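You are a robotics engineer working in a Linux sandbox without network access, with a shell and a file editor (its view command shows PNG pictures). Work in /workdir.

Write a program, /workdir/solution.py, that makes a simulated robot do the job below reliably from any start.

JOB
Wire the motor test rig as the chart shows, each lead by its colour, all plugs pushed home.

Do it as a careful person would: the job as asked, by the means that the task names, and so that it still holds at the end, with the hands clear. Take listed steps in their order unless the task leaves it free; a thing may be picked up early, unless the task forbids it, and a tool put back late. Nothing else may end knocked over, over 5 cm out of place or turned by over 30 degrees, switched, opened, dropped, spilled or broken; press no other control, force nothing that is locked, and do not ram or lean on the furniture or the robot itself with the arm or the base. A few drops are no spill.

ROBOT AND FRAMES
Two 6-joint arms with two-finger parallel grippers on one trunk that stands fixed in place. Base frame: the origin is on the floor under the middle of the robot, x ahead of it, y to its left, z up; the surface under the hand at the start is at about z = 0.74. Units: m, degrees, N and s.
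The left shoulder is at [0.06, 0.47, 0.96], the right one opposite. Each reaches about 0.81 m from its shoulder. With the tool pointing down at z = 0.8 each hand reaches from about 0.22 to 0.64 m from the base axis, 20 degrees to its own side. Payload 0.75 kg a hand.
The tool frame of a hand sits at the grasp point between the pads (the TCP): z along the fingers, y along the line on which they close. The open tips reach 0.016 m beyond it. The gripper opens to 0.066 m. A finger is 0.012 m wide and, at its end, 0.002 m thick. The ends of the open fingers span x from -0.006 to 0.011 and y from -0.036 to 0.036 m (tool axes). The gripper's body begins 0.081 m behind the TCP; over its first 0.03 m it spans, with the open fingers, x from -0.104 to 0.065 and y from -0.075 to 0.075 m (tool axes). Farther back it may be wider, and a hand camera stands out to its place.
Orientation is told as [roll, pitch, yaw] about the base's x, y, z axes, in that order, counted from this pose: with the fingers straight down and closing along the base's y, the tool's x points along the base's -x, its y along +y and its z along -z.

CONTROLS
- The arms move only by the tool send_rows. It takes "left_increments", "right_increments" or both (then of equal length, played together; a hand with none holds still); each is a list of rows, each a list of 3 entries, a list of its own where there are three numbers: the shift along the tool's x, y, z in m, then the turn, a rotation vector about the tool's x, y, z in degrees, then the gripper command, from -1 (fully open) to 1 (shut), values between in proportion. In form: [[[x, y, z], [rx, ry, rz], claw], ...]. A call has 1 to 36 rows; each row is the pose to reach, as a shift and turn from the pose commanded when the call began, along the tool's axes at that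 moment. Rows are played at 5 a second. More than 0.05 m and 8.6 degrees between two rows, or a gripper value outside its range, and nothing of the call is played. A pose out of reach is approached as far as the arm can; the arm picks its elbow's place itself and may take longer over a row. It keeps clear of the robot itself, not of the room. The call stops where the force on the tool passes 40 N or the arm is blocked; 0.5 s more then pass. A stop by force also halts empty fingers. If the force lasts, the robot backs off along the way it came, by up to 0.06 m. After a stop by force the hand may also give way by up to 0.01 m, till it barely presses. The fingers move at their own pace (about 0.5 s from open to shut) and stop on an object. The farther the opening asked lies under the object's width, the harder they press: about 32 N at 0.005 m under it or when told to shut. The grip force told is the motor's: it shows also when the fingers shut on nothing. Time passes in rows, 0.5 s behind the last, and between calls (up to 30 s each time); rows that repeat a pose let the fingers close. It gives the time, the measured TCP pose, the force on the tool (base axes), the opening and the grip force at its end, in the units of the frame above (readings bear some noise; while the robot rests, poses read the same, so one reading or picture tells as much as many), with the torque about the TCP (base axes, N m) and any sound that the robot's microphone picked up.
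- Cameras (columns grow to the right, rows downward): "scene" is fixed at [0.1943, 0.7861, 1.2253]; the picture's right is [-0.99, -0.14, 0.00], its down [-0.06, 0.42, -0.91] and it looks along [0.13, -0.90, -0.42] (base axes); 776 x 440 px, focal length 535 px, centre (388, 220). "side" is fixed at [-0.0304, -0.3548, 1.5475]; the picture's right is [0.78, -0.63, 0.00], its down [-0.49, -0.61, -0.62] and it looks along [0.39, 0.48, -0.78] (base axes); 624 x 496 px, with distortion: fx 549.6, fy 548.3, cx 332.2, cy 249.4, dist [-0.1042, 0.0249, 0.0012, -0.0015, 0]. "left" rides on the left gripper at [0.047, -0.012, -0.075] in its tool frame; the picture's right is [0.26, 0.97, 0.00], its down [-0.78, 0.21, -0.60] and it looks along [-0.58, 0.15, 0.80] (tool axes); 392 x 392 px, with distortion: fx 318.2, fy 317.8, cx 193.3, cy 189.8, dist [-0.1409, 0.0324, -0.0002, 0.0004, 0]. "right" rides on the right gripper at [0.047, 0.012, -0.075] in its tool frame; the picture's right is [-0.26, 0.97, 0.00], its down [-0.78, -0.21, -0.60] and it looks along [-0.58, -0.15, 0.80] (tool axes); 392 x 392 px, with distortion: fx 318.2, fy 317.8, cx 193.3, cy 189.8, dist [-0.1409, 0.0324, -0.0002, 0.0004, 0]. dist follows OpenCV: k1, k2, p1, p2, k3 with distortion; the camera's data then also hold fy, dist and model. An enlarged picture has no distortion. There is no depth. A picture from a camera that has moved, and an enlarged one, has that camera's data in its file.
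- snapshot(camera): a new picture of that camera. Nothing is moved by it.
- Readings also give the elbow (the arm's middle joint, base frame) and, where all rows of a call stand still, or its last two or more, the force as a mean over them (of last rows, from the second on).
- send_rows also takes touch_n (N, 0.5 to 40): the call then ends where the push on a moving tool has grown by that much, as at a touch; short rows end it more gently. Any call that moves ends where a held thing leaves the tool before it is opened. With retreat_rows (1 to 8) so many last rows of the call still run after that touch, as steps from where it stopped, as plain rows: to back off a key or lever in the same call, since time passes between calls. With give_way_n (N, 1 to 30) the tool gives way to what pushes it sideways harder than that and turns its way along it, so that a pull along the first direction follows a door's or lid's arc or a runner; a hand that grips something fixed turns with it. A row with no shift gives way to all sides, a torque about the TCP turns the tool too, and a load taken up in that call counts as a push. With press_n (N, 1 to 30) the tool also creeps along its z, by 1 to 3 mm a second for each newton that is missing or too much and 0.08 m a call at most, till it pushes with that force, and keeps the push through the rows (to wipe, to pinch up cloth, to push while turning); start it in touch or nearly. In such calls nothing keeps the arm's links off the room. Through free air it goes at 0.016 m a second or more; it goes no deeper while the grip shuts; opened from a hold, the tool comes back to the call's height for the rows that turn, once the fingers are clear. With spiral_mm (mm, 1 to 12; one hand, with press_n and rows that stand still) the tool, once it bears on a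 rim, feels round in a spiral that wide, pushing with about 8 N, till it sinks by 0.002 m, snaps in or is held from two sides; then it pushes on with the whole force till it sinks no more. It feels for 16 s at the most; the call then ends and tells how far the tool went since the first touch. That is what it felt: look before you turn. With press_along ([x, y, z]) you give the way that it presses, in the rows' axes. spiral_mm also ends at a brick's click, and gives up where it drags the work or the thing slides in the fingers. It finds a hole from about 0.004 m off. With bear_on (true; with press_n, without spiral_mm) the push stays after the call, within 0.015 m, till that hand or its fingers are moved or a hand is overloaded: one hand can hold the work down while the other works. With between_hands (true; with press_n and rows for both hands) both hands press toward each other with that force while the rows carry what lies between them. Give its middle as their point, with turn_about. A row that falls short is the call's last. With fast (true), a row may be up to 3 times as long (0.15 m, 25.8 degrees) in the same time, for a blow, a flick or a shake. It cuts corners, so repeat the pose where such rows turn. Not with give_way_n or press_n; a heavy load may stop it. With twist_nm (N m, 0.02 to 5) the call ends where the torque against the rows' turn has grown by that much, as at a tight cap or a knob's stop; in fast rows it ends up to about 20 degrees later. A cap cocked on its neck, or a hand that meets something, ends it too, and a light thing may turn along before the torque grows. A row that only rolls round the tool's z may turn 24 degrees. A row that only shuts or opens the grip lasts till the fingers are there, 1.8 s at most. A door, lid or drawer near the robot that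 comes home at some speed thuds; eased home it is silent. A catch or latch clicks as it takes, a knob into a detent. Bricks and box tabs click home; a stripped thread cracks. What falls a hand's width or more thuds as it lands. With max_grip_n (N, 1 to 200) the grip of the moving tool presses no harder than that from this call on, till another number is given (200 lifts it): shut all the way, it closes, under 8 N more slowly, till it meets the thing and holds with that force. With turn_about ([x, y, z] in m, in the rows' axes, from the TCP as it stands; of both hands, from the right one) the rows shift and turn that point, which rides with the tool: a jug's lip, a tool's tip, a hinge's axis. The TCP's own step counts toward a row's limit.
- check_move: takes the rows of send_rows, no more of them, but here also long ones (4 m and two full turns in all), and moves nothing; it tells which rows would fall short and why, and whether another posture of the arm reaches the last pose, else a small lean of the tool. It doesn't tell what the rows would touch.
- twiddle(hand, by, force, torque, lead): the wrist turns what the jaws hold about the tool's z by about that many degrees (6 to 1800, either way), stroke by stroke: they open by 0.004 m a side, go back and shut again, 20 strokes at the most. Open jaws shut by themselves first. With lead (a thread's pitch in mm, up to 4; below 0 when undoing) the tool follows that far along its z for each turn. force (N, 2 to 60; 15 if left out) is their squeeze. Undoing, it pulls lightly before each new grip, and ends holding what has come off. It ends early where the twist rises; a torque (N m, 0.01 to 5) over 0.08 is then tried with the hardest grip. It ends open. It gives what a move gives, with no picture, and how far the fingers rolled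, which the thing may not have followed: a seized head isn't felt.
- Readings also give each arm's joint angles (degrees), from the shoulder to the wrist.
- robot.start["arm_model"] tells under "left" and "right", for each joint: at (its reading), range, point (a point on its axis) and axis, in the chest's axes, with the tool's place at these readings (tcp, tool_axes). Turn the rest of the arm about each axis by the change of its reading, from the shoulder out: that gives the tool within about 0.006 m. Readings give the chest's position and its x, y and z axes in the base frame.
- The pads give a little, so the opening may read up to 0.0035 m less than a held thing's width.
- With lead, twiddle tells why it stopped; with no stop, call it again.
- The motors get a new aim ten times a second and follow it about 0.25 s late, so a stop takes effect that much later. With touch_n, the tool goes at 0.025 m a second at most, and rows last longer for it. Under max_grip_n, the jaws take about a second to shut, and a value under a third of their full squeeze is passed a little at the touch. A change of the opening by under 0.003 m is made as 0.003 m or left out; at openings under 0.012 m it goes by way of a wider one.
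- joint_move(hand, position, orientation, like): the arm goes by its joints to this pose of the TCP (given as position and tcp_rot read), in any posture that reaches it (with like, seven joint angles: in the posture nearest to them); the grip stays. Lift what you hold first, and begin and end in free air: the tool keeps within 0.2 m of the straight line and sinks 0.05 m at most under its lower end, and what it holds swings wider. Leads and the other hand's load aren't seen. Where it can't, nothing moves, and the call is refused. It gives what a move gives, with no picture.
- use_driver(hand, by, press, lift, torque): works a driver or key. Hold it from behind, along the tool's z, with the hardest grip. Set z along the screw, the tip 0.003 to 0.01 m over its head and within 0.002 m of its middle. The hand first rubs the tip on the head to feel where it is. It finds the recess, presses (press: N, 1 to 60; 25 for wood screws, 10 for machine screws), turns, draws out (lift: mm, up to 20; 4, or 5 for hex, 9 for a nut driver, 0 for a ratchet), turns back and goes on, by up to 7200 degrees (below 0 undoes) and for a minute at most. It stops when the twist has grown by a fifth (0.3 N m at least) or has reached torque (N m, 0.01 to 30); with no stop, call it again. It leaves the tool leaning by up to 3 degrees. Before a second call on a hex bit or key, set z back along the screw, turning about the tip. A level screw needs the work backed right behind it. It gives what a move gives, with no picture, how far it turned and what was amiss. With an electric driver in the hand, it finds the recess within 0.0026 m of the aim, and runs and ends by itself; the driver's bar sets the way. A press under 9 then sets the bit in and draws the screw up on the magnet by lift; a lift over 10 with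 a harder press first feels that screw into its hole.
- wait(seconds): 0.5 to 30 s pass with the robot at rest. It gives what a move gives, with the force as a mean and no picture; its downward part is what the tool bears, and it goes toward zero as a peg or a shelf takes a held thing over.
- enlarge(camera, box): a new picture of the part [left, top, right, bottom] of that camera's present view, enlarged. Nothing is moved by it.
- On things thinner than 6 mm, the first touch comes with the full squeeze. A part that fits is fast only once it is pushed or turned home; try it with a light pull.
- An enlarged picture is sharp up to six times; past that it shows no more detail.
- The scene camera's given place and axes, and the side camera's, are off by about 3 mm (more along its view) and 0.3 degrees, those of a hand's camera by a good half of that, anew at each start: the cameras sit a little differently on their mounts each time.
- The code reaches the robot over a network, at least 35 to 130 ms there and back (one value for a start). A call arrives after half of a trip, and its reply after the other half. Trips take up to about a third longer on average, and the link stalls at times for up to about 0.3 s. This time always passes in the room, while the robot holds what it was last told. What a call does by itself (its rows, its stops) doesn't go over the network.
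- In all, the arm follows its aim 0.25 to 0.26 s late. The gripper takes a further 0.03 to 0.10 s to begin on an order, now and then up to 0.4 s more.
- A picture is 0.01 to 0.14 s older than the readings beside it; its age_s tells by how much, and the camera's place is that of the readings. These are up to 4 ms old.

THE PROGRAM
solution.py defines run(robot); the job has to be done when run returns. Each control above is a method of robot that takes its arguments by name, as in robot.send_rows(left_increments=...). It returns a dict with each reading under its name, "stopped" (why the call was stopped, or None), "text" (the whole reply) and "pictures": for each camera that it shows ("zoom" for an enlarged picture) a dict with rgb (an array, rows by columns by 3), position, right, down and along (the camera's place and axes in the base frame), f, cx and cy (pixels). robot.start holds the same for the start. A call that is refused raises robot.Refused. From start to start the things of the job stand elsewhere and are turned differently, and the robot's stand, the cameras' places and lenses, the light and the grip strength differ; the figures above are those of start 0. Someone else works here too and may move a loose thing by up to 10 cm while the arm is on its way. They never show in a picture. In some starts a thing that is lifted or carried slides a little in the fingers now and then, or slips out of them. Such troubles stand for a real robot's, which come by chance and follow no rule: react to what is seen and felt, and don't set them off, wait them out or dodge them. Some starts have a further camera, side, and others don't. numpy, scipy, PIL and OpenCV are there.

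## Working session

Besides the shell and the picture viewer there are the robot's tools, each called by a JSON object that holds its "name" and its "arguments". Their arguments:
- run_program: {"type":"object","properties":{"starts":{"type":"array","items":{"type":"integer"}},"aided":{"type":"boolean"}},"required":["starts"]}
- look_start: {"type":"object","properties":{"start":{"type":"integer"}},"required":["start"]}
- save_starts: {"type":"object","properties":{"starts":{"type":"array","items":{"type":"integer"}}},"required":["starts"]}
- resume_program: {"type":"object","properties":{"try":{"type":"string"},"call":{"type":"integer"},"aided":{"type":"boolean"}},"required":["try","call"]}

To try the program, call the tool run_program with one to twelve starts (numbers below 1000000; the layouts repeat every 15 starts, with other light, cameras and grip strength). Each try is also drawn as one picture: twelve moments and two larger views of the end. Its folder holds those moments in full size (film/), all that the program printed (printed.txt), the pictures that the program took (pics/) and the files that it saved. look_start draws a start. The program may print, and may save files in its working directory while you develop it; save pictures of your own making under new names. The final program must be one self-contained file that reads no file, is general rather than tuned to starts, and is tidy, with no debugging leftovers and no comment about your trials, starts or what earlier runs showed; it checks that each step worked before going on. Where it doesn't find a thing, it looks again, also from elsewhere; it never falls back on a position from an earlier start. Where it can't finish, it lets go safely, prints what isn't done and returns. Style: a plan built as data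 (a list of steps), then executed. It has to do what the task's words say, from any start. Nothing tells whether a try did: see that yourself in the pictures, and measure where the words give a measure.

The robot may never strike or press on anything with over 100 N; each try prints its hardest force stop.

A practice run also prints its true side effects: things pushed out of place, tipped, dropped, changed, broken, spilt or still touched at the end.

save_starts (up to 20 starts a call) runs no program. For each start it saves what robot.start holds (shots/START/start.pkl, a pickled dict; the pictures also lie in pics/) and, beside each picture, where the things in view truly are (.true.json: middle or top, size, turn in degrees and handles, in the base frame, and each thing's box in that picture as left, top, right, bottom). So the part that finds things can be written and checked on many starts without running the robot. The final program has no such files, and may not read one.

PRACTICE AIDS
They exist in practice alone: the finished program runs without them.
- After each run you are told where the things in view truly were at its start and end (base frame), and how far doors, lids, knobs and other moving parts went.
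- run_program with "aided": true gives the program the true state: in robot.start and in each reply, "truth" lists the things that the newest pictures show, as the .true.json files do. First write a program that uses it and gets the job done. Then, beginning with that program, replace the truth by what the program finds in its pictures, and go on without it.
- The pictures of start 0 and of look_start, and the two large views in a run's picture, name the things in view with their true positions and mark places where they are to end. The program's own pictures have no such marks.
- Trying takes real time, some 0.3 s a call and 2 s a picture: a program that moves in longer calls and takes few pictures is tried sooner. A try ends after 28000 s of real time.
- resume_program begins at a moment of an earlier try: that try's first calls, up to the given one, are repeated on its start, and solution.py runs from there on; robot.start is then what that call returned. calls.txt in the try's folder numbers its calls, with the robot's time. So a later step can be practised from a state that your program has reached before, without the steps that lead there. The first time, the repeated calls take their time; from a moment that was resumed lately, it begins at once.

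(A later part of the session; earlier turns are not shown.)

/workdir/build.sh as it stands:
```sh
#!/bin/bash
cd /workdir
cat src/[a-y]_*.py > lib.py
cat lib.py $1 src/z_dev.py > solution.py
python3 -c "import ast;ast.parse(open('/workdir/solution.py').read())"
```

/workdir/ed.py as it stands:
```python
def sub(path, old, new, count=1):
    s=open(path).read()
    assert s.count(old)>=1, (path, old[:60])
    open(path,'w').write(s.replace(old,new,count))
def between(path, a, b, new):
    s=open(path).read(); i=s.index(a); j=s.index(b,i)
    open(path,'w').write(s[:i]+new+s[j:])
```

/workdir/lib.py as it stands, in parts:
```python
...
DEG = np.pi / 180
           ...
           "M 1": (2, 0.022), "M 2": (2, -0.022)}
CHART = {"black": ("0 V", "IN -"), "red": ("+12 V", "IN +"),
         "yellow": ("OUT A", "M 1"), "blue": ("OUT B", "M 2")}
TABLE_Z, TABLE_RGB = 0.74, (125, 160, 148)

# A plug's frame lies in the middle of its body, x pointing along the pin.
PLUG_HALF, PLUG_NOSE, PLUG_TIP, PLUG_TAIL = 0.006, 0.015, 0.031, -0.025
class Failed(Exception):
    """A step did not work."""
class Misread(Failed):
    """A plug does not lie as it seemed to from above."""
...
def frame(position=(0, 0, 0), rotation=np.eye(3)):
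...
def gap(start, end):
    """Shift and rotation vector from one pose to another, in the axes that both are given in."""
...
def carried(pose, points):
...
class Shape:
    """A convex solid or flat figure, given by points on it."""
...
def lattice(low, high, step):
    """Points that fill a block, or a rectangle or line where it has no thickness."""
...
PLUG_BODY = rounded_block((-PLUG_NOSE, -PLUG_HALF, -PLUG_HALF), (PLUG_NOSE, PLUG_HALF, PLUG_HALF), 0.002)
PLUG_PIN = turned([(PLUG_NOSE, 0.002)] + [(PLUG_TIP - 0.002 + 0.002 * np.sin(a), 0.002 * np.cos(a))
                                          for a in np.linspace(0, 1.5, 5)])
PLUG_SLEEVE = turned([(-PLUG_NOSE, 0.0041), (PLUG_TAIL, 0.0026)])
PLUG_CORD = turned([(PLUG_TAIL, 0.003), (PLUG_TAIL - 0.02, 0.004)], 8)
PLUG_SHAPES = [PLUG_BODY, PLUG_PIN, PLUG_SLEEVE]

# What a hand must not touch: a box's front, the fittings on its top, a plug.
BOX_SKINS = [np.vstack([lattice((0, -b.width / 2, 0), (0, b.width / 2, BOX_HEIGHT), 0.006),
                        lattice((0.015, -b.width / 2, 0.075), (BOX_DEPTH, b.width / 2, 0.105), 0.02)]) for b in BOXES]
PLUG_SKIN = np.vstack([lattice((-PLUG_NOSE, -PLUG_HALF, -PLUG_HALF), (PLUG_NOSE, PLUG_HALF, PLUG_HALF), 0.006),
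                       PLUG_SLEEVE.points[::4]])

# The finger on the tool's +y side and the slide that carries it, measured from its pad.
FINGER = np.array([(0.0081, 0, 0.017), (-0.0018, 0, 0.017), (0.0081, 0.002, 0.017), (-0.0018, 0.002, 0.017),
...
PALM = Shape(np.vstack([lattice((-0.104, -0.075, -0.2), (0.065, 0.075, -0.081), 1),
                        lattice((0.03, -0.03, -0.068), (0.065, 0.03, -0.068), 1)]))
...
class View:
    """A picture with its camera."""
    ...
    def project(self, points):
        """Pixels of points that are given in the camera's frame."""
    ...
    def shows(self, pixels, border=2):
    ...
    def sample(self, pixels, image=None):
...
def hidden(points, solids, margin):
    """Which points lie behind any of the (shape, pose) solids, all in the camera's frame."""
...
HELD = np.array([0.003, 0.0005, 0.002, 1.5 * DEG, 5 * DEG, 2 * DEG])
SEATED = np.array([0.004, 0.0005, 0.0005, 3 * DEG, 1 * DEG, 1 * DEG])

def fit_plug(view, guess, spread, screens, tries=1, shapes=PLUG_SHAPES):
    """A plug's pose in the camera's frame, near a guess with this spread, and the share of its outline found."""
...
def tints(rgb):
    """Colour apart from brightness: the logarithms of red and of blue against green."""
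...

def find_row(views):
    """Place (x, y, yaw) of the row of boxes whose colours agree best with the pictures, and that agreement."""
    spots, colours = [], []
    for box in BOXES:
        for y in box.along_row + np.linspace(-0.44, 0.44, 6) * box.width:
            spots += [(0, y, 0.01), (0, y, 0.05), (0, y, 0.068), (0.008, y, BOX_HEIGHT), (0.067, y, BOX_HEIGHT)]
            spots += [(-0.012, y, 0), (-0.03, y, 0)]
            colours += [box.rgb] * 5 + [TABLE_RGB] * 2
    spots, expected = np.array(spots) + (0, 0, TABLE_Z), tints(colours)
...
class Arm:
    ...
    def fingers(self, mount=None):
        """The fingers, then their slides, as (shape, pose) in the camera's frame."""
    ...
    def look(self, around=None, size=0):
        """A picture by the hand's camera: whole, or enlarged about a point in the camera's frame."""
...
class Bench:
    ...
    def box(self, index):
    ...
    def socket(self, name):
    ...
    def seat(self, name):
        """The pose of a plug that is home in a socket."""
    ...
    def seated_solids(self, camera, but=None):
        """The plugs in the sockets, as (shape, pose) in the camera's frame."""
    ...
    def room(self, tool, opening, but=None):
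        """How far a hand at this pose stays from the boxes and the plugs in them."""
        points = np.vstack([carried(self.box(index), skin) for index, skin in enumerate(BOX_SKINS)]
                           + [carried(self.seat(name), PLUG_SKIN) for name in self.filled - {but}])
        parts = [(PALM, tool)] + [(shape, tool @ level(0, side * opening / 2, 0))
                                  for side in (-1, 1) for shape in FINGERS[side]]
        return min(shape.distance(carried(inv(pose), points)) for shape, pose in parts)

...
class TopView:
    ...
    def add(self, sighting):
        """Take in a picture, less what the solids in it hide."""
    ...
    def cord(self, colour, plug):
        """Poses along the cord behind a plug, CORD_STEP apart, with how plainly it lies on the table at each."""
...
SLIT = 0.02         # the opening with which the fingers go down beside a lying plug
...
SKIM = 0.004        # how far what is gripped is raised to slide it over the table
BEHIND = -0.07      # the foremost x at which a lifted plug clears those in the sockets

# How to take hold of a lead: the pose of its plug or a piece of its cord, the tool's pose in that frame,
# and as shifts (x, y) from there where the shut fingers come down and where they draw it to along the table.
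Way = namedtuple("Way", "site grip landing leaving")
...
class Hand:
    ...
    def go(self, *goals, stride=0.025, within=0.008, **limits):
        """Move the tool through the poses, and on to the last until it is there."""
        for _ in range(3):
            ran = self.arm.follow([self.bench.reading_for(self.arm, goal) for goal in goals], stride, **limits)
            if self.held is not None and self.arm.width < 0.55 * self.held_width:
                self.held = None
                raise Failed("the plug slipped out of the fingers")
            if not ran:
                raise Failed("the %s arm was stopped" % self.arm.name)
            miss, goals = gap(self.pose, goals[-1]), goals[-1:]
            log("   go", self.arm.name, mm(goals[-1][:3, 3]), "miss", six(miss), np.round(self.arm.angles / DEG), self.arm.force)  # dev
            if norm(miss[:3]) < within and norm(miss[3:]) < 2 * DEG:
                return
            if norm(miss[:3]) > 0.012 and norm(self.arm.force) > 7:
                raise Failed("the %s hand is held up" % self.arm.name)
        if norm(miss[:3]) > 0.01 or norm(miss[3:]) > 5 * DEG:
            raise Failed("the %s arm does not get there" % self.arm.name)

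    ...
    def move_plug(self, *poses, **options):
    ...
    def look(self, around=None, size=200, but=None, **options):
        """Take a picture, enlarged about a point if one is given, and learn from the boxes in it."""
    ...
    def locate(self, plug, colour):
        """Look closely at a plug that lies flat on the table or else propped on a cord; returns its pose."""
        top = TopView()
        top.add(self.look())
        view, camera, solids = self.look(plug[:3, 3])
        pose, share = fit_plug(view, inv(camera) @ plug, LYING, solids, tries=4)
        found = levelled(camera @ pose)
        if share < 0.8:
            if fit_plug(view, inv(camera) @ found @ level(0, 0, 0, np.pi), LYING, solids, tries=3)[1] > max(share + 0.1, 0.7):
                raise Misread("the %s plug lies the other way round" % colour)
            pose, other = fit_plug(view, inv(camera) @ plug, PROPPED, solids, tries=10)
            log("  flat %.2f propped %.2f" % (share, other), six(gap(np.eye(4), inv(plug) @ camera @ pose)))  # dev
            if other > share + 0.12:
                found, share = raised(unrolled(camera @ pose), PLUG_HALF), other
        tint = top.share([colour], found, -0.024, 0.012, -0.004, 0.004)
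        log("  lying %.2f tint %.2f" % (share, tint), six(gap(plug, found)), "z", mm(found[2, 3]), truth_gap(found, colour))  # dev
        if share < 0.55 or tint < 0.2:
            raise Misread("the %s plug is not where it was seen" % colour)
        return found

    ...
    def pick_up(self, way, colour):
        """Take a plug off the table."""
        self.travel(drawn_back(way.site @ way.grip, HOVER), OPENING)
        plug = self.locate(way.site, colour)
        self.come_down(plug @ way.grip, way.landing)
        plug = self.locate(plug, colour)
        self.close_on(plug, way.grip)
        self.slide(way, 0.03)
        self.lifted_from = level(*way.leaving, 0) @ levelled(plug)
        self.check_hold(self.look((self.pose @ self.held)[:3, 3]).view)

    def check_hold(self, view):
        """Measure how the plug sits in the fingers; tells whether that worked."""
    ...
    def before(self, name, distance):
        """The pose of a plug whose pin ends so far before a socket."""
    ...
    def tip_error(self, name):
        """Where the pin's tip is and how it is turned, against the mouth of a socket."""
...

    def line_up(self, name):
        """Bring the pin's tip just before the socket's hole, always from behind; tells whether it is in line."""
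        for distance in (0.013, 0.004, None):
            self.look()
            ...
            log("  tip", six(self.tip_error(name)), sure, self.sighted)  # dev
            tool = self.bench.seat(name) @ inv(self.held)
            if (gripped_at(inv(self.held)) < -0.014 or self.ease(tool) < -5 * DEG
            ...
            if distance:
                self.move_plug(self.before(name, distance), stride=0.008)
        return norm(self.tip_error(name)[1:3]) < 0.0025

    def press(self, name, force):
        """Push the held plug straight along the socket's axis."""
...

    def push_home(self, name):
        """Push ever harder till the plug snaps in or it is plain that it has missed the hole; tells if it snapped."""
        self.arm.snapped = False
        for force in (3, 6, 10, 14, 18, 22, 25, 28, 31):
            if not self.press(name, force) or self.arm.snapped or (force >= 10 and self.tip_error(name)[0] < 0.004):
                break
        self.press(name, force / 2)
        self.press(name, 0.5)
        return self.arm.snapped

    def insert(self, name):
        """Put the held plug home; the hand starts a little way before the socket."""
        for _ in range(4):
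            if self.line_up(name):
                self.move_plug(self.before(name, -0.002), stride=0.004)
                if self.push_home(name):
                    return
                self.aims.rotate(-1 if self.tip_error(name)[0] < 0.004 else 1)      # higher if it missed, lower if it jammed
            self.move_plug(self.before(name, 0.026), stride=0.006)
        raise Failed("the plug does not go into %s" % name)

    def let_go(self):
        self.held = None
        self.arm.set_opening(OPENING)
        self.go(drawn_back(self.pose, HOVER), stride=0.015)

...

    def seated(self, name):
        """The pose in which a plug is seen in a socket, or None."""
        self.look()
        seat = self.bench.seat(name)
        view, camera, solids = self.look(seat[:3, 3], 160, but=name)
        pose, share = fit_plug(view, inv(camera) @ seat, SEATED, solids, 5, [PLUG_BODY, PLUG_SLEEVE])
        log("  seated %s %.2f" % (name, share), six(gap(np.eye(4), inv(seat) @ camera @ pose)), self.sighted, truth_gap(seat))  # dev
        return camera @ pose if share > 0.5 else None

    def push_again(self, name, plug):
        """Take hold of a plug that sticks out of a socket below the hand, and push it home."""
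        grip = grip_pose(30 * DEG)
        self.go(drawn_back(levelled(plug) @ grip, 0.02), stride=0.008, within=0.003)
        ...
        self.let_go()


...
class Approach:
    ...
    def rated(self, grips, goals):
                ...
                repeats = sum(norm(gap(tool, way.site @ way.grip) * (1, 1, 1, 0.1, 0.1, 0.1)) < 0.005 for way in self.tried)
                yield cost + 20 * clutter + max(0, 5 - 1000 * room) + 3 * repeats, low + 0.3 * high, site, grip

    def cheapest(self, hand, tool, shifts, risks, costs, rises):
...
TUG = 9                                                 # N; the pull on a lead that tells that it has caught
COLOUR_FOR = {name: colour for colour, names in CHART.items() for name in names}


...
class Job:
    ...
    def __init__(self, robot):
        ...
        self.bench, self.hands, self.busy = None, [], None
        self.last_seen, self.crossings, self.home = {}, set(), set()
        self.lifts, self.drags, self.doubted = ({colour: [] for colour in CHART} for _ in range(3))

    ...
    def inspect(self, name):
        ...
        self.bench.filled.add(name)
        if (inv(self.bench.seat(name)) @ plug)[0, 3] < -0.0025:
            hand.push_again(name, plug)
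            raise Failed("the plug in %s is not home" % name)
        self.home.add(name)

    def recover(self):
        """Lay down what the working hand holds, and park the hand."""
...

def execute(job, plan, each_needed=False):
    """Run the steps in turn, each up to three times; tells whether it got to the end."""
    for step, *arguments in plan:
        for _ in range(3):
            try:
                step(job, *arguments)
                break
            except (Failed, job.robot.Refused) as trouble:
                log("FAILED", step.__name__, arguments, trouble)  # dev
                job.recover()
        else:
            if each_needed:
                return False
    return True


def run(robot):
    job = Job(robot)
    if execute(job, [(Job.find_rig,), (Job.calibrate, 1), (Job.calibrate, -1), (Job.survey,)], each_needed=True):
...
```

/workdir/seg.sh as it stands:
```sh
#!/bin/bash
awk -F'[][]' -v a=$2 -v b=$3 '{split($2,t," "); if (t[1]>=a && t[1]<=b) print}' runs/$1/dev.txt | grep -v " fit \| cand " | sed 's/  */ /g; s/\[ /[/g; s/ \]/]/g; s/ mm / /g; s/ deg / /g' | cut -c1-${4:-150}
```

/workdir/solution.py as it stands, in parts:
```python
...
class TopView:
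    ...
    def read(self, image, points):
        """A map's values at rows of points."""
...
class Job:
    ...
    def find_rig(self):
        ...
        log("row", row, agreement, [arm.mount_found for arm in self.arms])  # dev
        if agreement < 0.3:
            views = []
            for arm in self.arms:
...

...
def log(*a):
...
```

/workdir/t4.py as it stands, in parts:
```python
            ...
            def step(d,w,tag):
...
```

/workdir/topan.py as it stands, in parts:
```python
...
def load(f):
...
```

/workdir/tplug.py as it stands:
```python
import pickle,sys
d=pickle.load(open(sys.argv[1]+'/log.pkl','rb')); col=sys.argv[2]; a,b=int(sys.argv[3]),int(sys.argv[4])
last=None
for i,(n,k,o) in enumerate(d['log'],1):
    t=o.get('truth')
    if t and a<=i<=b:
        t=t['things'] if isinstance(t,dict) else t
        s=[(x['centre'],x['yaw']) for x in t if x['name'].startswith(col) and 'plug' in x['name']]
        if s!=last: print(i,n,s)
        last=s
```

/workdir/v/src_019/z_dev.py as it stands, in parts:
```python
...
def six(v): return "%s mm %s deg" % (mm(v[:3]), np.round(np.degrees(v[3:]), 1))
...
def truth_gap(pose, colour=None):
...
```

```bash
cd /workdir && cat > replay.py <<'E'
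"""replay.py RUN: feed a run's logged replies to the solution that made it; keep the close-ups of seated and held plugs"""
import sys,pickle,glob,json,cv2,os,numpy as np,types
run=os.path.abspath(sys.argv[1])
D=pickle.load(open(run+'/log.pkl','rb'))
files=sorted((f for f in glob.glob(run+'/pics/*.png') if not os.path.basename(f).startswith('000')),key=lambda f:int(os.path.basename(f).split('_')[0]))
class R:
    start=D['start']; i=0; p=0
    class Refused(Exception): pass
    def __getattr__(s,name):
        def call(**k):
            n,kk,o=D['log'][s.i]; s.i+=1
            assert n==name,(s.i,n,name)
            o=dict(o,text='')
            if n in('snapshot','enlarge'):
                f=files[s.p]; s.p+=1
                j=json.load(open(f[:-4]+'.json'))
                cam='zoom' if n=='enlarge' else k['camera']
                if n=='snapshot' and 'position' not in j: j=D['start']['pictures'][cam]
                o['pictures']={cam:dict(j,rgb=cv2.imread(f)[...,::-1].copy())}
            return o
        return call
src=open(run+'/solution.py').read().split('# ======== development')[0]
src='\n'.join(l for l in src.split('\n') if not l.endswith('# dev'))
M=types.ModuleType('m'); exec(src,M.__dict__)
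out=[]; r=R()
_fp=M.fit_plug
def fp(view,guess,spread,screens,*a,**k):
    res=_fp(view,guess,spread,screens,*a,**k)
    fr=sys._getframe(1); kind=fr.f_code.co_name
    if kind in('seated','check_hold'):
        f=fr
        while f and 'colour' not in f.f_locals: f=f.f_back
        out.append(dict(kind=kind,call=r.i,name=fr.f_locals.get('name'),colour=f and f.f_locals['colour'],view={k:x for k,x in vars(view).items() if k!='tones'},guess=guess,screens=[(s.points,p) for s,p in screens],res=res,truth=D['log'][r.i-1][2].get('truth')))
    return res
M.fit_plug=fp
try: M.run(r)
except AssertionError as e: print('diverged',e)
print(run,r.i,len(D['log']),len(out)); pickle.dump(out,open(run+'/close.pkl','wb'))
E
time (ls -d runs/022_* runs/021_* | xargs -P2 -n1 env OMP_NUM_THREADS=1 python3 replay.py 2>&1 | tail -30)
```

```text
Still running in the background as job /tmp/bash_jobs.1000/d3aca218f0bb (pid 6641).
```

```bash
cd /workdir && sed -i 's/            C\[(round.*/&\n            if round((c[0]-home)*1e3)==0 and m[3]=="False": print(d,l[:90].strip())/' snapan.py && python3 snapan.py 'runs/019_*' 'runs/02*' | sed 's/  */ /g'
```

```text
runs/019_start13 [506 795s] press 3 [ 9.2 -0.2 1.5] mm [-0.2 0.2 -0.5] deg [-6.6 -3.1 4.9] 0.0109 Fa
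runs/019_start13 [507 796s] press 6 [9.9 0. 1. ] mm [-0.1 0.3 -0.2] deg [-9.7 -4. 4.1] 0.0109 False
runs/019_start13 [508 798s] press 10 [10.3 0. 1. ] mm [-0.2 0.2 -0.1] deg [-12.2 -3.5 3. ] 0.010
runs/019_start13 [509 799s] press 14 [10.5 0.1 1. ] mm [-0.3 0.2 0.1] deg [-15. -1.9 2.6] 0.010
runs/019_start13 [510 801s] press 18 [11.1 0.3 1.3] mm [-0.3 0.1 0.2] deg [-18.3 -2.3 0.2] 0.010
runs/019_start13 [511 803s] press 22 [12. 0.2 1.1] mm [-0.3 0.1 0.4] deg [-22.2 -2.4 0.7] 0.010
runs/019_start13 [512 804s] press 25 [16.1 -0.4 2.6] mm [-0. -0.1 0.1] deg [-22.8 -0.9 1.4] 0.010
runs/019_start13 [513 806s] press 28 [16.1 -0.3 2.8] mm [-0.2 0.1 0.1] deg [-0.7 -0.7 3.2] 0.0109 F
runs/019_start13 [514 810s] press 14.0 [16.3 -0.1 2.7] mm [-0.2 0.2 0.1] deg [-20.2 -7.3 8. ] 0.0
runs/019_start13 [515 813s] press 0.5 [16.2 -0.2 2.7] mm [-0.1 0.1 -0.1] deg [-6.9 -5.5 7.8] 0.0109
[((-6, 'False'), 105), ((-5, 'False'), 112), ((-4, 'False'), 94), ((-3, 'False'), 7), ((-2, 'False'), 9), ((-1, 'True'), 5), ((0, 'False'), 10), ((0, 'True'), 446)]
```

```bash
cd /workdir && cat /tmp/bash_jobs.1000/d3aca218f0bb/stdout; ./seg.sh 019_start13 495 525 120 | grep -v " go "; python3 tplug.py runs/019_start13 blue 495 525;python3 tplug.py runs/019_start13 yellow 495 525
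```

```text
/workdir/runs/021_start3 372 372 40
/workdir/runs/021_start4 423 423 51
/workdir/runs/021_start2 502 502 41
/workdir/runs/021_start5 384 384 40
/workdir/runs/021_start7 695 695 51
/workdir/runs/021_start8 414 414 44
/workdir/runs/022_start0 427 427 50
/workdir/runs/022_start12 421 421 54
/workdir/runs/022_start1 653 653 70
/workdir/runs/022_start14 442 442 45
/workdir/runs/022_start6 403 403 41
/workdir/runs/022_start9 391 391 40
[497 782s] seated OUT B 0.99 [-0.5 0. -0.1] [1.6 0.7 -0.2] True TRUE[1 2 -1] 1
[500 784s] seated OUT A 0.83 [-9.1 1.1 -0.2] [0.4 -0.2 -1.5] True TRUE[8 1 0] 2
[505 793s] width 0.0109
[506 795s] press 3 [9.2 -0.2 1.5] [-0.2 0.2 -0.5] [-6.6 -3.1 4.9] 0.0109 False
[507 796s] press 6 [9.9 0. 1.] [-0.1 0.3 -0.2] [-9.7 -4. 4.1] 0.0109 False
[508 798s] press 10 [10.3 0. 1.] [-0.2 0.2 -0.1] [-12.2 -3.5 3.] 0.0109 False
[509 799s] press 14 [10.5 0.1 1.] [-0.3 0.2 0.1] [-15. -1.9 2.6] 0.0109 False
[510 801s] press 18 [11.1 0.3 1.3] [-0.3 0.1 0.2] [-18.3 -2.3 0.2] 0.0109 False
[511 803s] press 22 [12. 0.2 1.1] [-0.3 0.1 0.4] [-22.2 -2.4 0.7] 0.0109 False
[512 804s] press 25 [16.1 -0.4 2.6] [-0. -0.1 0.1] [-22.8 -0.9 1.4] 0.0109 False
[513 806s] STOP stopped in row 6 (right hand): the arm was blocked; the commanded pose is now the measured one
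[513 806s] press 28 [16.1 -0.3 2.8] [-0.2 0.1 0.1] [-0.7 -0.7 3.2] 0.0109 False
[514 810s] press 14.0 [16.3 -0.1 2.7] [-0.2 0.2 0.1] [-20.2 -7.3 8.] 0.0109 False
[515 813s] press 0.5 [16.2 -0.2 2.7] [-0.1 0.1 -0.1] [-6.9 -5.5 7.8] 0.0109 False
[517 816s] FAILED inspect ['OUT A'] the plug in OUT A is not home
[522 824s] seated OUT A 0.98 [-0.8 0.2 0.1] [1.5 -0.3 -0.3] True TRUE[0 2 -1] 0
[525 827s] seated IN - 0.22 [0.6 0.6 -0.] [0.7 0. 0.2] True TRUE[0 -40 -1] 0
495 send_rows [([0.45, -0.126, 0.774], -90.0), ([0.45, -0.287, 0.774], -90.0)]
495 send_rows [([0.442, -0.083, 0.773], -92.0), ([0.449, -0.243, 0.774], -91.0)]
505 send_rows [([0.442, -0.084, 0.772], -91.0), ([0.449, -0.243, 0.774], -91.0)]
506 send_rows [([0.443, -0.084, 0.772], -91.0), ([0.449, -0.243, 0.774], -91.0)]
507 send_rows [([0.444, -0.084, 0.772], -91.0), ([0.449, -0.243, 0.774], -91.0)]
509 send_rows [([0.445, -0.084, 0.772], -90.0), ([0.449, -0.243, 0.774], -91.0)]
511 send_rows [([0.446, -0.084, 0.772], -90.0), ([0.449, -0.243, 0.774], -91.0)]
512 send_rows [([0.45, -0.084, 0.773], -90.0), ([0.449, -0.243, 0.774], -91.0)]
513 send_rows [([0.45, -0.084, 0.774], -90.0), ([0.449, -0.243, 0.774], -91.0)]
515 send_rows [([0.45, -0.084, 0.773], -90.0), ([0.449, -0.243, 0.774], -91.0)]
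516 send_rows [([0.45, -0.084, 0.774], -90.0), ([0.449, -0.243, 0.774], -91.0)]
```

```bash
cd /workdir && cat > seat2.py <<'E'
import pickle,glob,sys,numpy as np,cv2,builtins
builtins.log=lambda *a:None
from lib import *
def mkview(d):
    v=View.__new__(View); v.__dict__.update(d); v.tones=cv2.GaussianBlur(np.sqrt(v.rgb.astype(np.float32)/255),(0,0),0.8); return v
def items(kind):
    for f in sorted(glob.glob('runs/*/close.pkl')):
        for d in pickle.load(open(f,'rb')):
            if d['kind']==kind: yield f[5:-10],d,mkview(d['view']),[(Shape(p),q) for p,q in d['screens']]
if __name__=='__main__':
    import collections
    R=collections.defaultdict(list)
    for run,d,v,scr in items('seated'):
        old=gap(np.eye(4),inv(d['guess'])@d['res'][0])
        scr2=scr[:-3]
        pose,share=fit_plug(v,d['guess'],np.array([0.004,0.0003,0.0003,15*DEG,1*DEG,1*DEG]),scr2,8,[PLUG_BODY,PLUG_SLEEVE])
        g=gap(np.eye(4),inv(d['guess'])@pose); nose=carried(inv(d['guess'])@pose,np.array([PLUG_NOSE,0,0]))-(PLUG_NOSE,0,0)
        R[d['name']].append((share,g[0]*1e3))
        if abs(g[0])>0.0007 or share<0.8: print(run,d['call'],d['name'],'old %.2f %.1f'%(d['res'][1],old[0]*1e3),'new %.2f'%share,np.round(g[:3]*1e3,1),np.round(g[3:]/DEG),np.round(nose*1e3,1))
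    for k,v in R.items():
        v=np.array(v); print(k,np.round(np.percentile(v[:,0],[10,50]),2),np.round(np.sort(v[:,1]),1))
E
python3 seat2.py
```

```text
021_start2 486 OUT A old 1.00 -0.8 new 1.00 [-0.7 -0.2  0. ] [ 0. -0.  0.] [-0.7 -0.1  0.1]
021_start3 371 0 V old 0.65 0.1 new 0.70 [ 0.  -0.1 -0. ] [ 3. -0.  0.] [ 0. -0.  0.]
021_start4 408 OUT A old 0.98 -0.8 new 0.98 [-0.8 -0.1  0. ] [ 0. -0.  0.] [-0.8  0.   0.1]
021_start5 383 0 V old 0.85 0.1 new 0.79 [-0.1 -0.1 -0.1] [ 1. -0.  0.] [-0.1 -0.  -0. ]
021_start8 387 M 2 old 0.94 -0.7 new 0.96 [-0.8  0.2 -0.1] [ 2.  0. -0.] [-0.8  0.1 -0.2]
022_start0 410 OUT B old 0.97 -0.9 new 0.98 [-0.9  0.  -0. ] [1. 0. 0.] [-0.9  0.  -0.1]
022_start1 526 OUT B old 0.90 -2.5 new 0.90 [-2.5 -0.1 -0. ] [ 1. -0. -1.] [-2.5 -0.3  0.1]
022_start1 532 IN - old 0.34 1.0 new 0.38 [ 1.3 -0.4 -0. ] [ 2. -0.  0.] [ 1.3 -0.3  0. ]
022_start1 535 IN - old 0.24 -2.5 new 0.33 [ 8.4 -0.2  0. ] [-3.  0.  0.] [ 8.4 -0.2  0. ]
022_start1 538 IN - old 0.43 0.4 new 0.43 [5.6 0.1 0.1] [3. 0. 0.] [5.6 0.1 0. ]
022_start1 636 OUT B old 0.91 -2.5 new 0.90 [-2.5 -0.1 -0. ] [ 1. -0. -1.] [-2.5 -0.2  0.1]
022_start12 403 OUT B old 0.97 -0.8 new 0.97 [-0.8  0.2 -0. ] [ 2. -1. -0.] [-0.8  0.1  0.1]
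022_start12 420 0 V old 0.76 -0.0 new 0.73 [ 0.  -0.3 -0. ] [ 2. -0.  1.] [ 0.  -0.1  0.1]
022_start14 417 M 2 old 0.97 -0.8 new 0.97 [-0.8 -0.  -0. ] [1. 0. 0.] [-0.8 -0.  -0.2]
022_start6 378 M 2 old 0.96 -0.7 new 0.96 [-0.7  0.1 -0.1] [ 2.  1. -0.] [-0.7  0.1 -0.2]
M 2 [0.93 0.96] [-0.8 -0.8 -0.7 -0.7 -0.7 -0.6 -0.5 -0.5 -0.5 -0.4 -0.3 -0.2 -0.1]
M 1 [0.94 0.97] [-0.5 -0.5 -0.4 -0.4 -0.4 -0.4 -0.4 -0.4 -0.3 -0.3 -0.2 -0.2 -0.1]
OUT B [0.92 0.97] [-2.5 -2.5 -0.9 -0.8 -0.5 -0.4 -0.4 -0.4 -0.2 -0.2 -0.1 -0.1 -0. ]
OUT A [0.97 0.98] [-0.8 -0.7 -0.6 -0.5 -0.4 -0.4 -0.4 -0.4 -0.4 -0.4 -0.3 -0.2 -0.2]
IN - [0.4 0.9] [-0.6 -0.3 -0.2 -0.2 -0.1 -0.1 -0.  -0.   0.   0.   0.   0.1  1.3  5.6
  8.4]
IN + [0.95 0.97] [-0.4 -0.4 -0.3 -0.3 -0.3 -0.3 -0.3 -0.2 -0.2 -0.1 -0.1 -0.   0.1]
+12 V [0.93 0.96] [-0.4 -0.3 -0.   0.   0.   0.1  0.1  0.2  0.2  0.3  0.3  0.3  0.4]
0 V [0.75 0.87] [-0.6 -0.4 -0.4 -0.2 -0.1 -0.1  0.   0.   0.   0.1  0.1  0.1  0.2  0.2]
```

```bash
cd /workdir && cat > col2.py <<'E'
from seat2 import *
import collections
R=collections.defaultdict(list)
CORE=lattice((-0.023,-0.002,-0.002),(0.012,0.002,0.002),0.002)
for kind in ('check_hold','seated'):
  for run,d,v,scr in items(kind):
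    if d['res'][1]<0.55: continue
    c=d['colour'] if kind=='check_hold' else COLOUR_FOR[d['name']]
    pts=carried(d['res'][0],CORE); px=v.project(pts); keep=v.shows(px)&~hidden(pts,scr[:4],0.001)
    rgb=v.sample(px[keep][None],v.rgb)[0]
    R[kind,c].append(np.r_[np.median(tints(rgb),0),np.median(rgb,0),keep.sum()])
for k,v in sorted(R.items()):
    v=np.array(v); print(k,len(v),np.round(v.min(0),2),np.round(v.max(0),2),np.round(np.median(v,0)[:2],2))
E
python3 -c "import numpy as np;np.set_printoptions(suppress=True,linewidth=200);exec(open('col2.py').read())"
```

```text
('check_hold', 'black') 119 [ -0.14   0.02  31.    34.    36.   170.  ] [  0.     0.13 132.   144.   162.   171.  ] [-0.09  0.08]
('check_hold', 'blue') 104 [ -0.57   0.37  32.    53.    93.   171.  ] [ -0.23   0.67 123.   157.   250.   171.  ] [-0.44  0.57]
('check_hold', 'red') 130 [  0.39  -0.05  86.    39.    43.   156.  ] [  0.94   0.07 229.   133.   143.   171.  ] [0.77 0.03]
('check_hold', 'yellow') 104 [ -0.03  -1.47 103.    89.    20.   171.  ] [  0.21  -0.26 254.   251.   193.   171.  ] [ 0.12 -1.  ]
('seated', 'black') 24 [ -0.12   0.02  46.    50.    53.   170.  ] [ -0.01   0.12 103.   115.   123.   171.  ] [-0.07  0.08]
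('seated', 'blue') 26 [ -0.63   0.43  44.    83.   160.   171.  ] [ -0.36   0.66 107.   163.   254.   171.  ] [-0.49  0.58]
('seated', 'red') 26 [  0.84  -0.08 181.    55.    51.   171.  ] [  1.14   0.02 254.    93.    91.   171.  ] [ 1.03 -0.03]
('seated', 'yellow') 26 [  0.    -1.28 194.   166.    39.   171.  ] [  0.2   -0.46 255.   255.   157.   171.  ] [ 0.12 -1.02]
```

```bash
cd /workdir && grep -h " held " runs/02*/dev.txt | grep -v FAILED | awk '{for(i=1;i<=NF;i++) if($i=="held") print $(i+1)}' | sort -n | awk '{a[NR]=$1} END{print NR; for(i=1;i<=14;i++) printf "%s ",a[i]; print ""}'; grep -h " tip " runs/02*/dev.txt | awk '{print $(NF-1),$NF}' | sort | uniq -c; grep -h "lying" runs/02*/dev.txt | awk '{for(i=1;i<=NF;i++) if($i=="lying") print $(i+3),$(i+1)}' | sort -n | head -24 | tr '\n' ';'; echo; grep -n "but" src/*.py | grep -v '"""' | cut -c1-150; grep -h FAILED runs/02*/dev.txt | sed 's/.*\] //' | sed -E 's/(black|red|blue|yellow|left|right) //' | sort | uniq -c; grep -h "row \[" runs/02*/dev.txt | sed 's/  */ /g' | cut -c1-80
```

```text
542
0.59 0.68 0.78 0.78 0.80 0.80 0.81 0.81 0.81 0.81 0.81 0.81 0.82 0.82 
     19 True False
    396 True True
0.13 0.80;0.14 0.73;0.15 0.81;0.20 0.82;0.30 0.75;0.45 0.83;0.54 0.75;0.54 0.95;0.66 0.79;0.66 0.83;0.73 0.92;0.73 0.94;0.73 0.97;0.75 0.69;0.75 0.85;0.75 0.92;0.79 0.79;0.81 0.90;0.83 0.89;0.83 0.93;0.85 0.86;0.85 0.95;0.88 0.89;0.88 0.91;
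src/d_bench.py:48:    def seated_solids(self, camera, but=None):
src/d_bench.py:50:        return [(shape, inv(camera) @ self.seat(name)) for name in self.filled - {but}
src/d_bench.py:53:    def room(self, tool, opening, but=None):
src/d_bench.py:56:                           + [carried(self.seat(name), PLUG_SKIN) for name in self.filled - {but}])
src/e_topview.py:104:    def risk(self, but, points, filled):
src/e_topview.py:111:        least = {colour: 2.0 * (high | (not filled.issuperset(CHART[colour]))) for colour in CHART if colour != but}
src/f_hand.py:91:    def look(self, around=None, size=200, but=None, **options):
src/f_hand.py:101:        return Sighting(view, camera, arm.fingers() + bench.seated_solids(camera, but) + boxes)
src/f_hand.py:257:        view, camera, solids = self.look(seat[:3, 3], 160, but=name)
      2 the arm was stopped
      2 the fingers closed on nothing
      3 the hand is held up
      1 the plug does not go into +12 V
      5 the plug is not where it was seen
      1 the plug sits badly in the fingers
[ 6 5s] row [ 0.516 -0.005 0.0087] 0.5827512079811985 [True, True]
[ 6 5s] row [ 0.471 -0.062 -0.0087] 0.6681108679408583 [True, True]
[ 6 5s] row [ 0.471 -0.056 -0.0262] 0.5158684222542024 [True, True]
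[ 6 5s] row [ 0.525 -0.014 -0.0524] 0.6883879494202276 [True, True]
[ 6 5s] row [0.471 0.016 0.0087] 0.6116607337089948 [True, True]
[ 6 5s] row [ 0.48 0.058 -0.0436] 0.6149707177595739 [True, True]
[ 6 5s] row [0.471 0.151 0.0175] 0.585721940308313 [True, True]
[ 6 5s] row [ 0.519 -0.008 -0.0175] 0.5995388132566253 [True, True]
[ 6 5s] row [ 0.468 -0.02 -0.0087] 0.6318617129517649 [True, True]
[ 6 5s] row [0.465 0.04 0. ] 0.5983055108322997 [True, True]
[ 6 6s] row [ 0.468 0.142 -0.0175] 0.7371669354552842 [True, True]
[ 6 5s] row [0.471 0.094 0.0087] 0.7274126259082654 [True, True]
[ 6 5s] row [ 0.519 -0.065 -0.0087] 0.550416541092503 [True, True]
[ 6 5s] row [ 0.465 0.04 -0.0175] 0.6192655430850635 [True, True]
[ 6 5s] row [ 0.492 0.001 -0.0436] 0.6636491083541667 [True, True]
```

```bash
cd /workdir && cp -r src v/src_022 && cat > /tmp/e1.py <<'E'
from ed import *
sub('src/a_models.py','''TABLE_Z, TABLE_RGB = 0.74, (125, 160, 148)
''','''TABLE_Z, TABLE_RGB = 0.74, (125, 160, 148)
PLUG_TINTS = {"black": (-0.07, 0.08), "red": (0.55, 0.0), "yellow": (0.05, -0.33), "blue": (-0.35, 0.45)}
''')
sub('src/a_models.py','''CHART = {"black": ("0 V", "IN -"), "red": ("+12 V", "IN +"),
         "yellow": ("OUT A", "M 1"), "blue": ("OUT B", "M 2")}
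''','''CHART = {"black": ("0 V", "IN -"), "red": ("+12 V", "IN +"),
         "yellow": ("OUT A", "M 1"), "blue": ("OUT B", "M 2")}
COLOUR_FOR = {name: colour for colour, names in CHART.items() for name in names}
''')
sub('src/g_job.py','''COLOUR_FOR = {name: colour for colour, names in CHART.items() for name in names}
''','')
sub('src/a_models.py','''PLUG_SHAPES = [PLUG_BODY, PLUG_PIN, PLUG_SLEEVE]
''','''PLUG_SHAPES = [PLUG_BODY, PLUG_PIN, PLUG_SLEEVE]
PLUG_CORE = lattice((-0.023, -0.002, -0.002), (0.012, 0.002, 0.002), 0.002)
''')
sub('src/a_models.py','''# What a hand must not touch: a box's front, the fittings on its top, a plug.''',
 '''# What a hand must not touch: a box's front, the fittings on its top, a plug, the stiff start of its cord.''')
sub('src/a_models.py','''                       PLUG_SLEEVE.points[::4]])
''','''                       PLUG_SLEEVE.points[::4]])
CORD_SKIN = lattice((PLUG_TAIL - 0.02, -0.002, -0.002), (PLUG_TAIL, 0.002, 0.002), 0.005)
''')
sub('src/b_vision.py','SEATED = np.array([0.004, 0.0005, 0.0005, 3 * DEG, 1 * DEG, 1 * DEG])','SEATED = np.array([0.004, 0.0003, 0.0003, 15 * DEG, 1 * DEG, 1 * DEG])')
sub('src/b_vision.py','''def find_row(views):''','''def colour_of(view, plug):
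    """The colour of a plug, given by its pose in the camera's frame."""
    tint = np.median(tints(view.sample(view.project(carried(plug, PLUG_CORE))[None], view.rgb)[0]), 0)
    return min(PLUG_TINTS, key=lambda colour: norm(tint - PLUG_TINTS[colour]))


def find_row(views):''')
between('src/d_bench.py','    def room(self','        parts = [(PALM','''    def room(self, tool, opening, plug_skin=PLUG_SKIN):
        """How far a hand at this pose stays from the boxes and the plugs in them."""
        points = np.vstack([carried(self.box(index), skin) for index, skin in enumerate(BOX_SKINS)]
                           + [carried(self.seat(name), plug_skin) for name in self.filled])
''')
f='src/f_hand.py'
sub(f,'''            if norm(miss[:3]) > 0.012 and norm(self.arm.force) > 7:''','''            if norm(self.arm.force) > (7 if norm(miss[:3]) > 0.012 else 18):''')
sub(f,'''    def look(self, around=None, size=200, but=None, **options):''','''    def look(self, around=None, size=200, **options):''')
sub(f,'''bench.seated_solids(camera, but) + boxes)''','''bench.seated_solids(camera) + boxes)''')
sub(f,'tint < 0.2:','tint < 0.1:')
sub(f,'''        self.check_hold(self.look((self.pose @ self.held)[:3, 3]).view)
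''','''        view = self.look((self.pose @ self.held)[:3, 3]).view
        if self.check_hold(view) and colour_of(view, inv(self.arm.mount) @ self.held) != colour:
            raise Misread("the plug that was taken is not the %s one" % colour)
''')
between(f,'    def line_up(self','            tool = self.bench.seat','''    def check_tip(self):
        """Measure the boxes' places and the hold on the plug anew; tells whether the plug was made out."""
        self.look()
        return self.check_hold(self.look(carried(self.pose @ self.held, np.array([PLUG_NOSE, 0, 0]))).view)

    def line_up(self, name):
        """Bring the pin's tip just before the socket's hole, always from behind; tells whether it is in line."""
        for distance in (0.013, 0.004, None):
            seen = self.check_tip()
            log("  tip", six(self.tip_error(name)), seen, self.sighted)  # dev
''')
sub(f,'return norm(self.tip_error(name)[1:3]) < 0.0025','return seen and norm(self.tip_error(name)[1:3]) < 0.0025')
between(f,'    def push_home(self','    def let_go','''    def push_home(self, name):
        """Push ever harder till the plug is home or has plainly missed the hole; tells whether it snapped in."""
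        self.arm.snapped = False
        for force in (3, 6, 10, 14, 18, 22, 25, 28, 31):
            ran, depth = self.press(name, force), self.tip_error(name)[0]
            if not ran or self.arm.snapped or (force >= 10 and depth < MISSED) or (force >= 18 and depth > PIN_LENGTH):
                break
        self.press(name, force / 2)
        self.press(name, 0.5)
        return self.arm.snapped

    def insert(self, name):
        """Put the held plug home; the hand starts a little way before the socket."""
        for _ in range(4):
            if self.line_up(name):
                self.move_plug(self.before(name, -0.002), stride=0.004)
                if self.push_home(name) or (self.check_tip() and self.tip_error(name)[0] > PIN_LENGTH - 0.001):
                    return
                log("  no snap", six(self.tip_error(name)))  # dev
                self.aims.rotate(-1 if self.tip_error(name)[0] < MISSED else 1)     # higher if it missed, else lower
            self.move_plug(self.before(name, 0.026), stride=0.006)
        raise Failed("the plug does not go into %s" % name)

''')
between(f,'    def seated(self','    def push_again','''    def seated(self, name):
        """The pose in which a plug of the right colour is seen in a socket, or None."""
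        self.look()
        view, camera, _ = self.look(self.bench.seat(name)[:3, 3], 160)
        screens = self.arm.fingers() + self.bench.seated_solids(camera, but=name)
        pose, share = fit_plug(view, inv(camera) @ self.bench.seat(name), SEATED, screens, 8, [PLUG_BODY, PLUG_SLEEVE])
        log("  seated %s %.2f" % (name, share), six(gap(np.eye(4), inv(self.bench.seat(name)) @ camera @ pose)), colour_of(view, pose), truth_gap(self.bench.seat(name)))  # dev
        if share > (0.55 if name in self.bench.filled else 0.7) and colour_of(view, pose) == COLOUR_FOR[name]:
            return camera @ pose
        return None

''')
sub(f,'''BEHIND = -0.07      # the foremost x at which a lifted plug clears those in the sockets
''','''BEHIND = -0.07      # the foremost x at which a lifted plug clears those in the sockets
MISSED = 0.004      # a pin that gets no deeper than this has missed its hole
PIN_LENGTH = PLUG_TIP - PLUG_NOSE
''')
g='src/g_job.py'
sub(g,'''                yield cost + 20 * clutter + max(0, 5 - 1000 * room) + 3 * repeats, low + 0.3 * high, site, grip
''','''                levers = self.bench.room(tool, SLIT, CORD_SKIN) < 0.001     # would work a seated plug loose
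                yield (cost + 20 * clutter + max(0, 5 - 1000 * room) + 3 * repeats,
                       low + 0.3 * high + 12 * levers, site, grip)
''')
sub(g,'self.last_seen, self.crossings, self.home = {}, set(), set()','self.last_seen, self.crossings, self.pushed_again, self.home = {}, set(), set(), set()')
sub(g,'''        if (inv(self.bench.seat(name)) @ plug)[0, 3] < -0.0025:
            hand.push_again(name, plug)
            raise Failed("the plug in %s is not home" % name)
''','''        if (inv(self.bench.seat(name)) @ plug)[0, 3] < (-0.0014 if name in self.pushed_again else -0.0008):
            hand.push_again(name, plug)
            self.pushed_again.add(name)
            raise Failed("the plug in %s stood out and was pushed again" % name)
''')
between(g,'def execute(job','def run(robot','''def execute(job, plan, each_needed=False):
    """Run the steps in turn, each up to three times; tells whether it got to the end."""
    for step, *arguments in plan:
        for _ in range(3):
            try:
                step(job, *arguments)
                break
            except (Failed, job.robot.Refused, np.linalg.LinAlgError, cv2.error) as trouble:
                print("Step %s: %s." % (" ".join(map(str, [step.__name__, *arguments])), trouble))
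                log("FAILED", step.__name__, arguments, trouble)  # dev
                job.recover()
        else:
            if each_needed:
                return False
    return True


''')
E
PYTHONPATH=. python3 /tmp/e1.py && ./build.sh /dev/null && grep -v '# dev$' lib.py > /tmp/f.py; python3 undef.py /tmp/f.py; grep -n "look(" src/*.py | grep -v "def " | cut -c1-140
```

```text
undefined {}
once []
attr once set()
long [800, 935, 1311]
src/c_arm.py:150:        view, best = self.look(), None
src/f_hand.py:96:        view = arm.look(None if around is None else carried(inv(self.pose @ arm.mount), around), size)
src/f_hand.py:108:        top.add(self.look())
src/f_hand.py:109:        view, camera, solids = self.look(plug[:3, 3])
src/f_hand.py:171:        view = self.look((self.pose @ self.held)[:3, 3]).view
src/f_hand.py:205:        self.look()
src/f_hand.py:206:        return self.check_hold(self.look(carried(self.pose @ self.held, np.array([PLUG_NOSE, 0, 0]))).view)
src/f_hand.py:265:        self.look()
src/f_hand.py:266:        view, camera, _ = self.look(self.bench.seat(name)[:3, 3], 160)
src/g_job.py:172:                views.append(arm.look())
src/g_job.py:193:            hand.look(tries=12, needed=0.62 if good else 0.75)
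src/g_job.py:200:        top.add(self.visit(goals, WIDEST).look())
```

```bash
cd /workdir && ./build.sh /dev/null && python3 - <<'E'
from ed import *
sub('solution.py','else -0.0008):','else 0.002):')
sub('solution.py','''        if agreement < 0.3:
            views = []''','''        if agreement < 3:
            views = []''')
E
```

```text
(no output)
```

{"name": "run_program", "arguments": {"starts": [1,14], "aided": true}}

```text
start 1: the program ran to its end; ended at 53 s after 24 calls; force stops 3, the hardest at 40 N; side effects: none; picture: runs/023_start1/film.png
truly, at the start (base frame, m): black test lead middle [0.334, 0.25, 0.743]; black banana plug middle [0.432, 0.256, 0.746], turned -101.0 degrees; black banana plug middle [0.422, 0.205, 0.746], turned -101.0 degrees; red test lead middle [0.318, 0.4, 0.743]; red banana plug middle [0.416, 0.386, 0.746], turned -113.0 degrees; red banana plug middle [0.395, 0.338, 0.746], turned -113.0 degrees; yellow test lead middle [0.242, -0.057, 0.743]; yellow banana plug middle [0.317, 0.007, 0.746], turned -65.0 degrees; yellow banana plug middle [0.339, -0.04, 0.746], turned -65.0 degrees; blue test lead middle [0.252, 0.111, 0.743]; blue banana plug middle [0.344, 0.147, 0.746], turned -84.0 degrees; blue banana plug middle [0.349, 0.095, 0.746], turned -84.0 degrees; wiring chart middle [0.645, 0.065, 0.873], turned -89.0 degrees; blue resistor block middle [0.362, -0.348, 0.765], turned -90.0 degrees; transistor block middle [0.432, -0.348, 0.766], turned -90.0 degrees
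truly, at the end (base frame, m): black test lead middle [0.334, 0.25, 0.743]; black banana plug middle [0.432, 0.256, 0.746], turned -101.0 degrees; black banana plug middle [0.422, 0.205, 0.746], turned -101.0 degrees; red test lead middle [0.318, 0.4, 0.743]; red banana plug middle [0.416, 0.386, 0.746], turned -113.0 degrees; red banana plug middle [0.395, 0.338, 0.746], turned -113.0 degrees; yellow test lead middle [0.242, -0.057, 0.743]; yellow banana plug middle [0.317, 0.007, 0.746], turned -65.0 degrees; yellow banana plug middle [0.339, -0.04, 0.746], turned -65.0 degrees; blue test lead middle [0.252, 0.111, 0.743]; blue banana plug middle [0.344, 0.147, 0.746], turned -84.0 degrees; blue banana plug middle [0.349, 0.095, 0.746], turned -84.0 degrees; capacitor block middle [0.362, -0.4, 0.766], turned -90.0 degrees; blue resistor block middle [0.362, -0.348, 0.765], turned -90.0 degrees; lamp block middle [0.362, -0.452, 0.768], turned -90.0 degrees; block holder middle [0.397, -0.4, 0.748], turned -90.0 degrees
Step calibrate 1: the left arm was stopped.
Step calibrate 1: the left arm was stopped.
Step calibrate 1: the left arm was stopped.
Not done: no black plug is home in 0 V.
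Not done: no red plug is home in +12 V.
Not done: no red plug is home in IN +.
Not done: no black plug is home in IN -.
Not done: no yellow plug is home in OUT A.
Not done: no blue plug is home in OUT B.
Not done: no yellow plug is home in M 1.
Not done: no blue plug is home in M 2.

start 14: the program ran to its end; ended at 955 s after 593 calls; force stops 0; side effects: none; picture: runs/023_start14/film.png
truly, at the start (base frame, m): black test lead middle [0.312, 0.008, 0.743]; black banana plug middle [0.41, 0.0, 0.746], turned -110.0 degrees; black banana plug middle [0.393, -0.049, 0.746], turned -110.0 degrees; red test lead middle [0.31, 0.118, 0.743]; red banana plug middle [0.409, 0.117, 0.746], turned -106.0 degrees; red banana plug middle [0.394, 0.067, 0.746], turned -106.0 degrees; yellow test lead middle [0.344, -0.313, 0.743]; yellow banana plug middle [0.44, -0.289, 0.746], turned -91.0 degrees; yellow banana plug middle [0.439, -0.341, 0.746], turned -91.0 degrees; blue test lead middle [0.311, -0.149, 0.743]; blue banana plug middle [0.401, -0.109, 0.746], turned -82.0 degrees; blue banana plug middle [0.409, -0.161, 0.746], turned -82.0 degrees
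truly, at the end (base frame, m): black test lead middle [0.424, 0.067, 0.765]; black banana plug middle [0.5, 0.167, 0.774], turned -90.0 degrees; black banana plug middle [0.5, -0.036, 0.774], turned -90.0 degrees; red test lead middle [0.41, 0.065, 0.758]; red banana plug middle [0.5, 0.123, 0.774], turned -90.0 degrees; red banana plug middle [0.5, 0.006, 0.774], turned -90.0 degrees; yellow test lead middle [0.415, -0.162, 0.759]; yellow banana plug middle [0.5, -0.084, 0.774], turned -90.0 degrees; yellow banana plug middle [0.5, -0.243, 0.774], turned -90.0 degrees; blue test lead middle [0.416, -0.206, 0.758]; blue resistor block middle [0.412, -0.548, 0.765], turned -90.0 degrees; capacitor block middle [0.412, -0.6, 0.766], turned -90.0 degrees; transistor block middle [0.482, -0.548, 0.766], turned -90.0 degrees; block holder middle [0.447, -0.6, 0.748], turned -90.0 degrees; lamp block middle [0.412, -0.652, 0.768], turned -90.0 degrees; purple resistor block middle [0.482, -0.6, 0.765], turned -90.0 degrees
Step inspect M 2: the plug in M 2 stood out and was pushed again.
Step inspect M 1: the plug in M 1 stood out and was pushed again.
Step inspect OUT B: the plug in OUT B stood out and was pushed again.
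Step inspect OUT A: the plug in OUT A stood out and was pushed again.
Step inspect IN -: the plug in IN - stood out and was pushed again.
Step inspect IN +: the plug in IN + stood out and was pushed again.
Step inspect +12 V: the plug in +12 V stood out and was pushed again.
```

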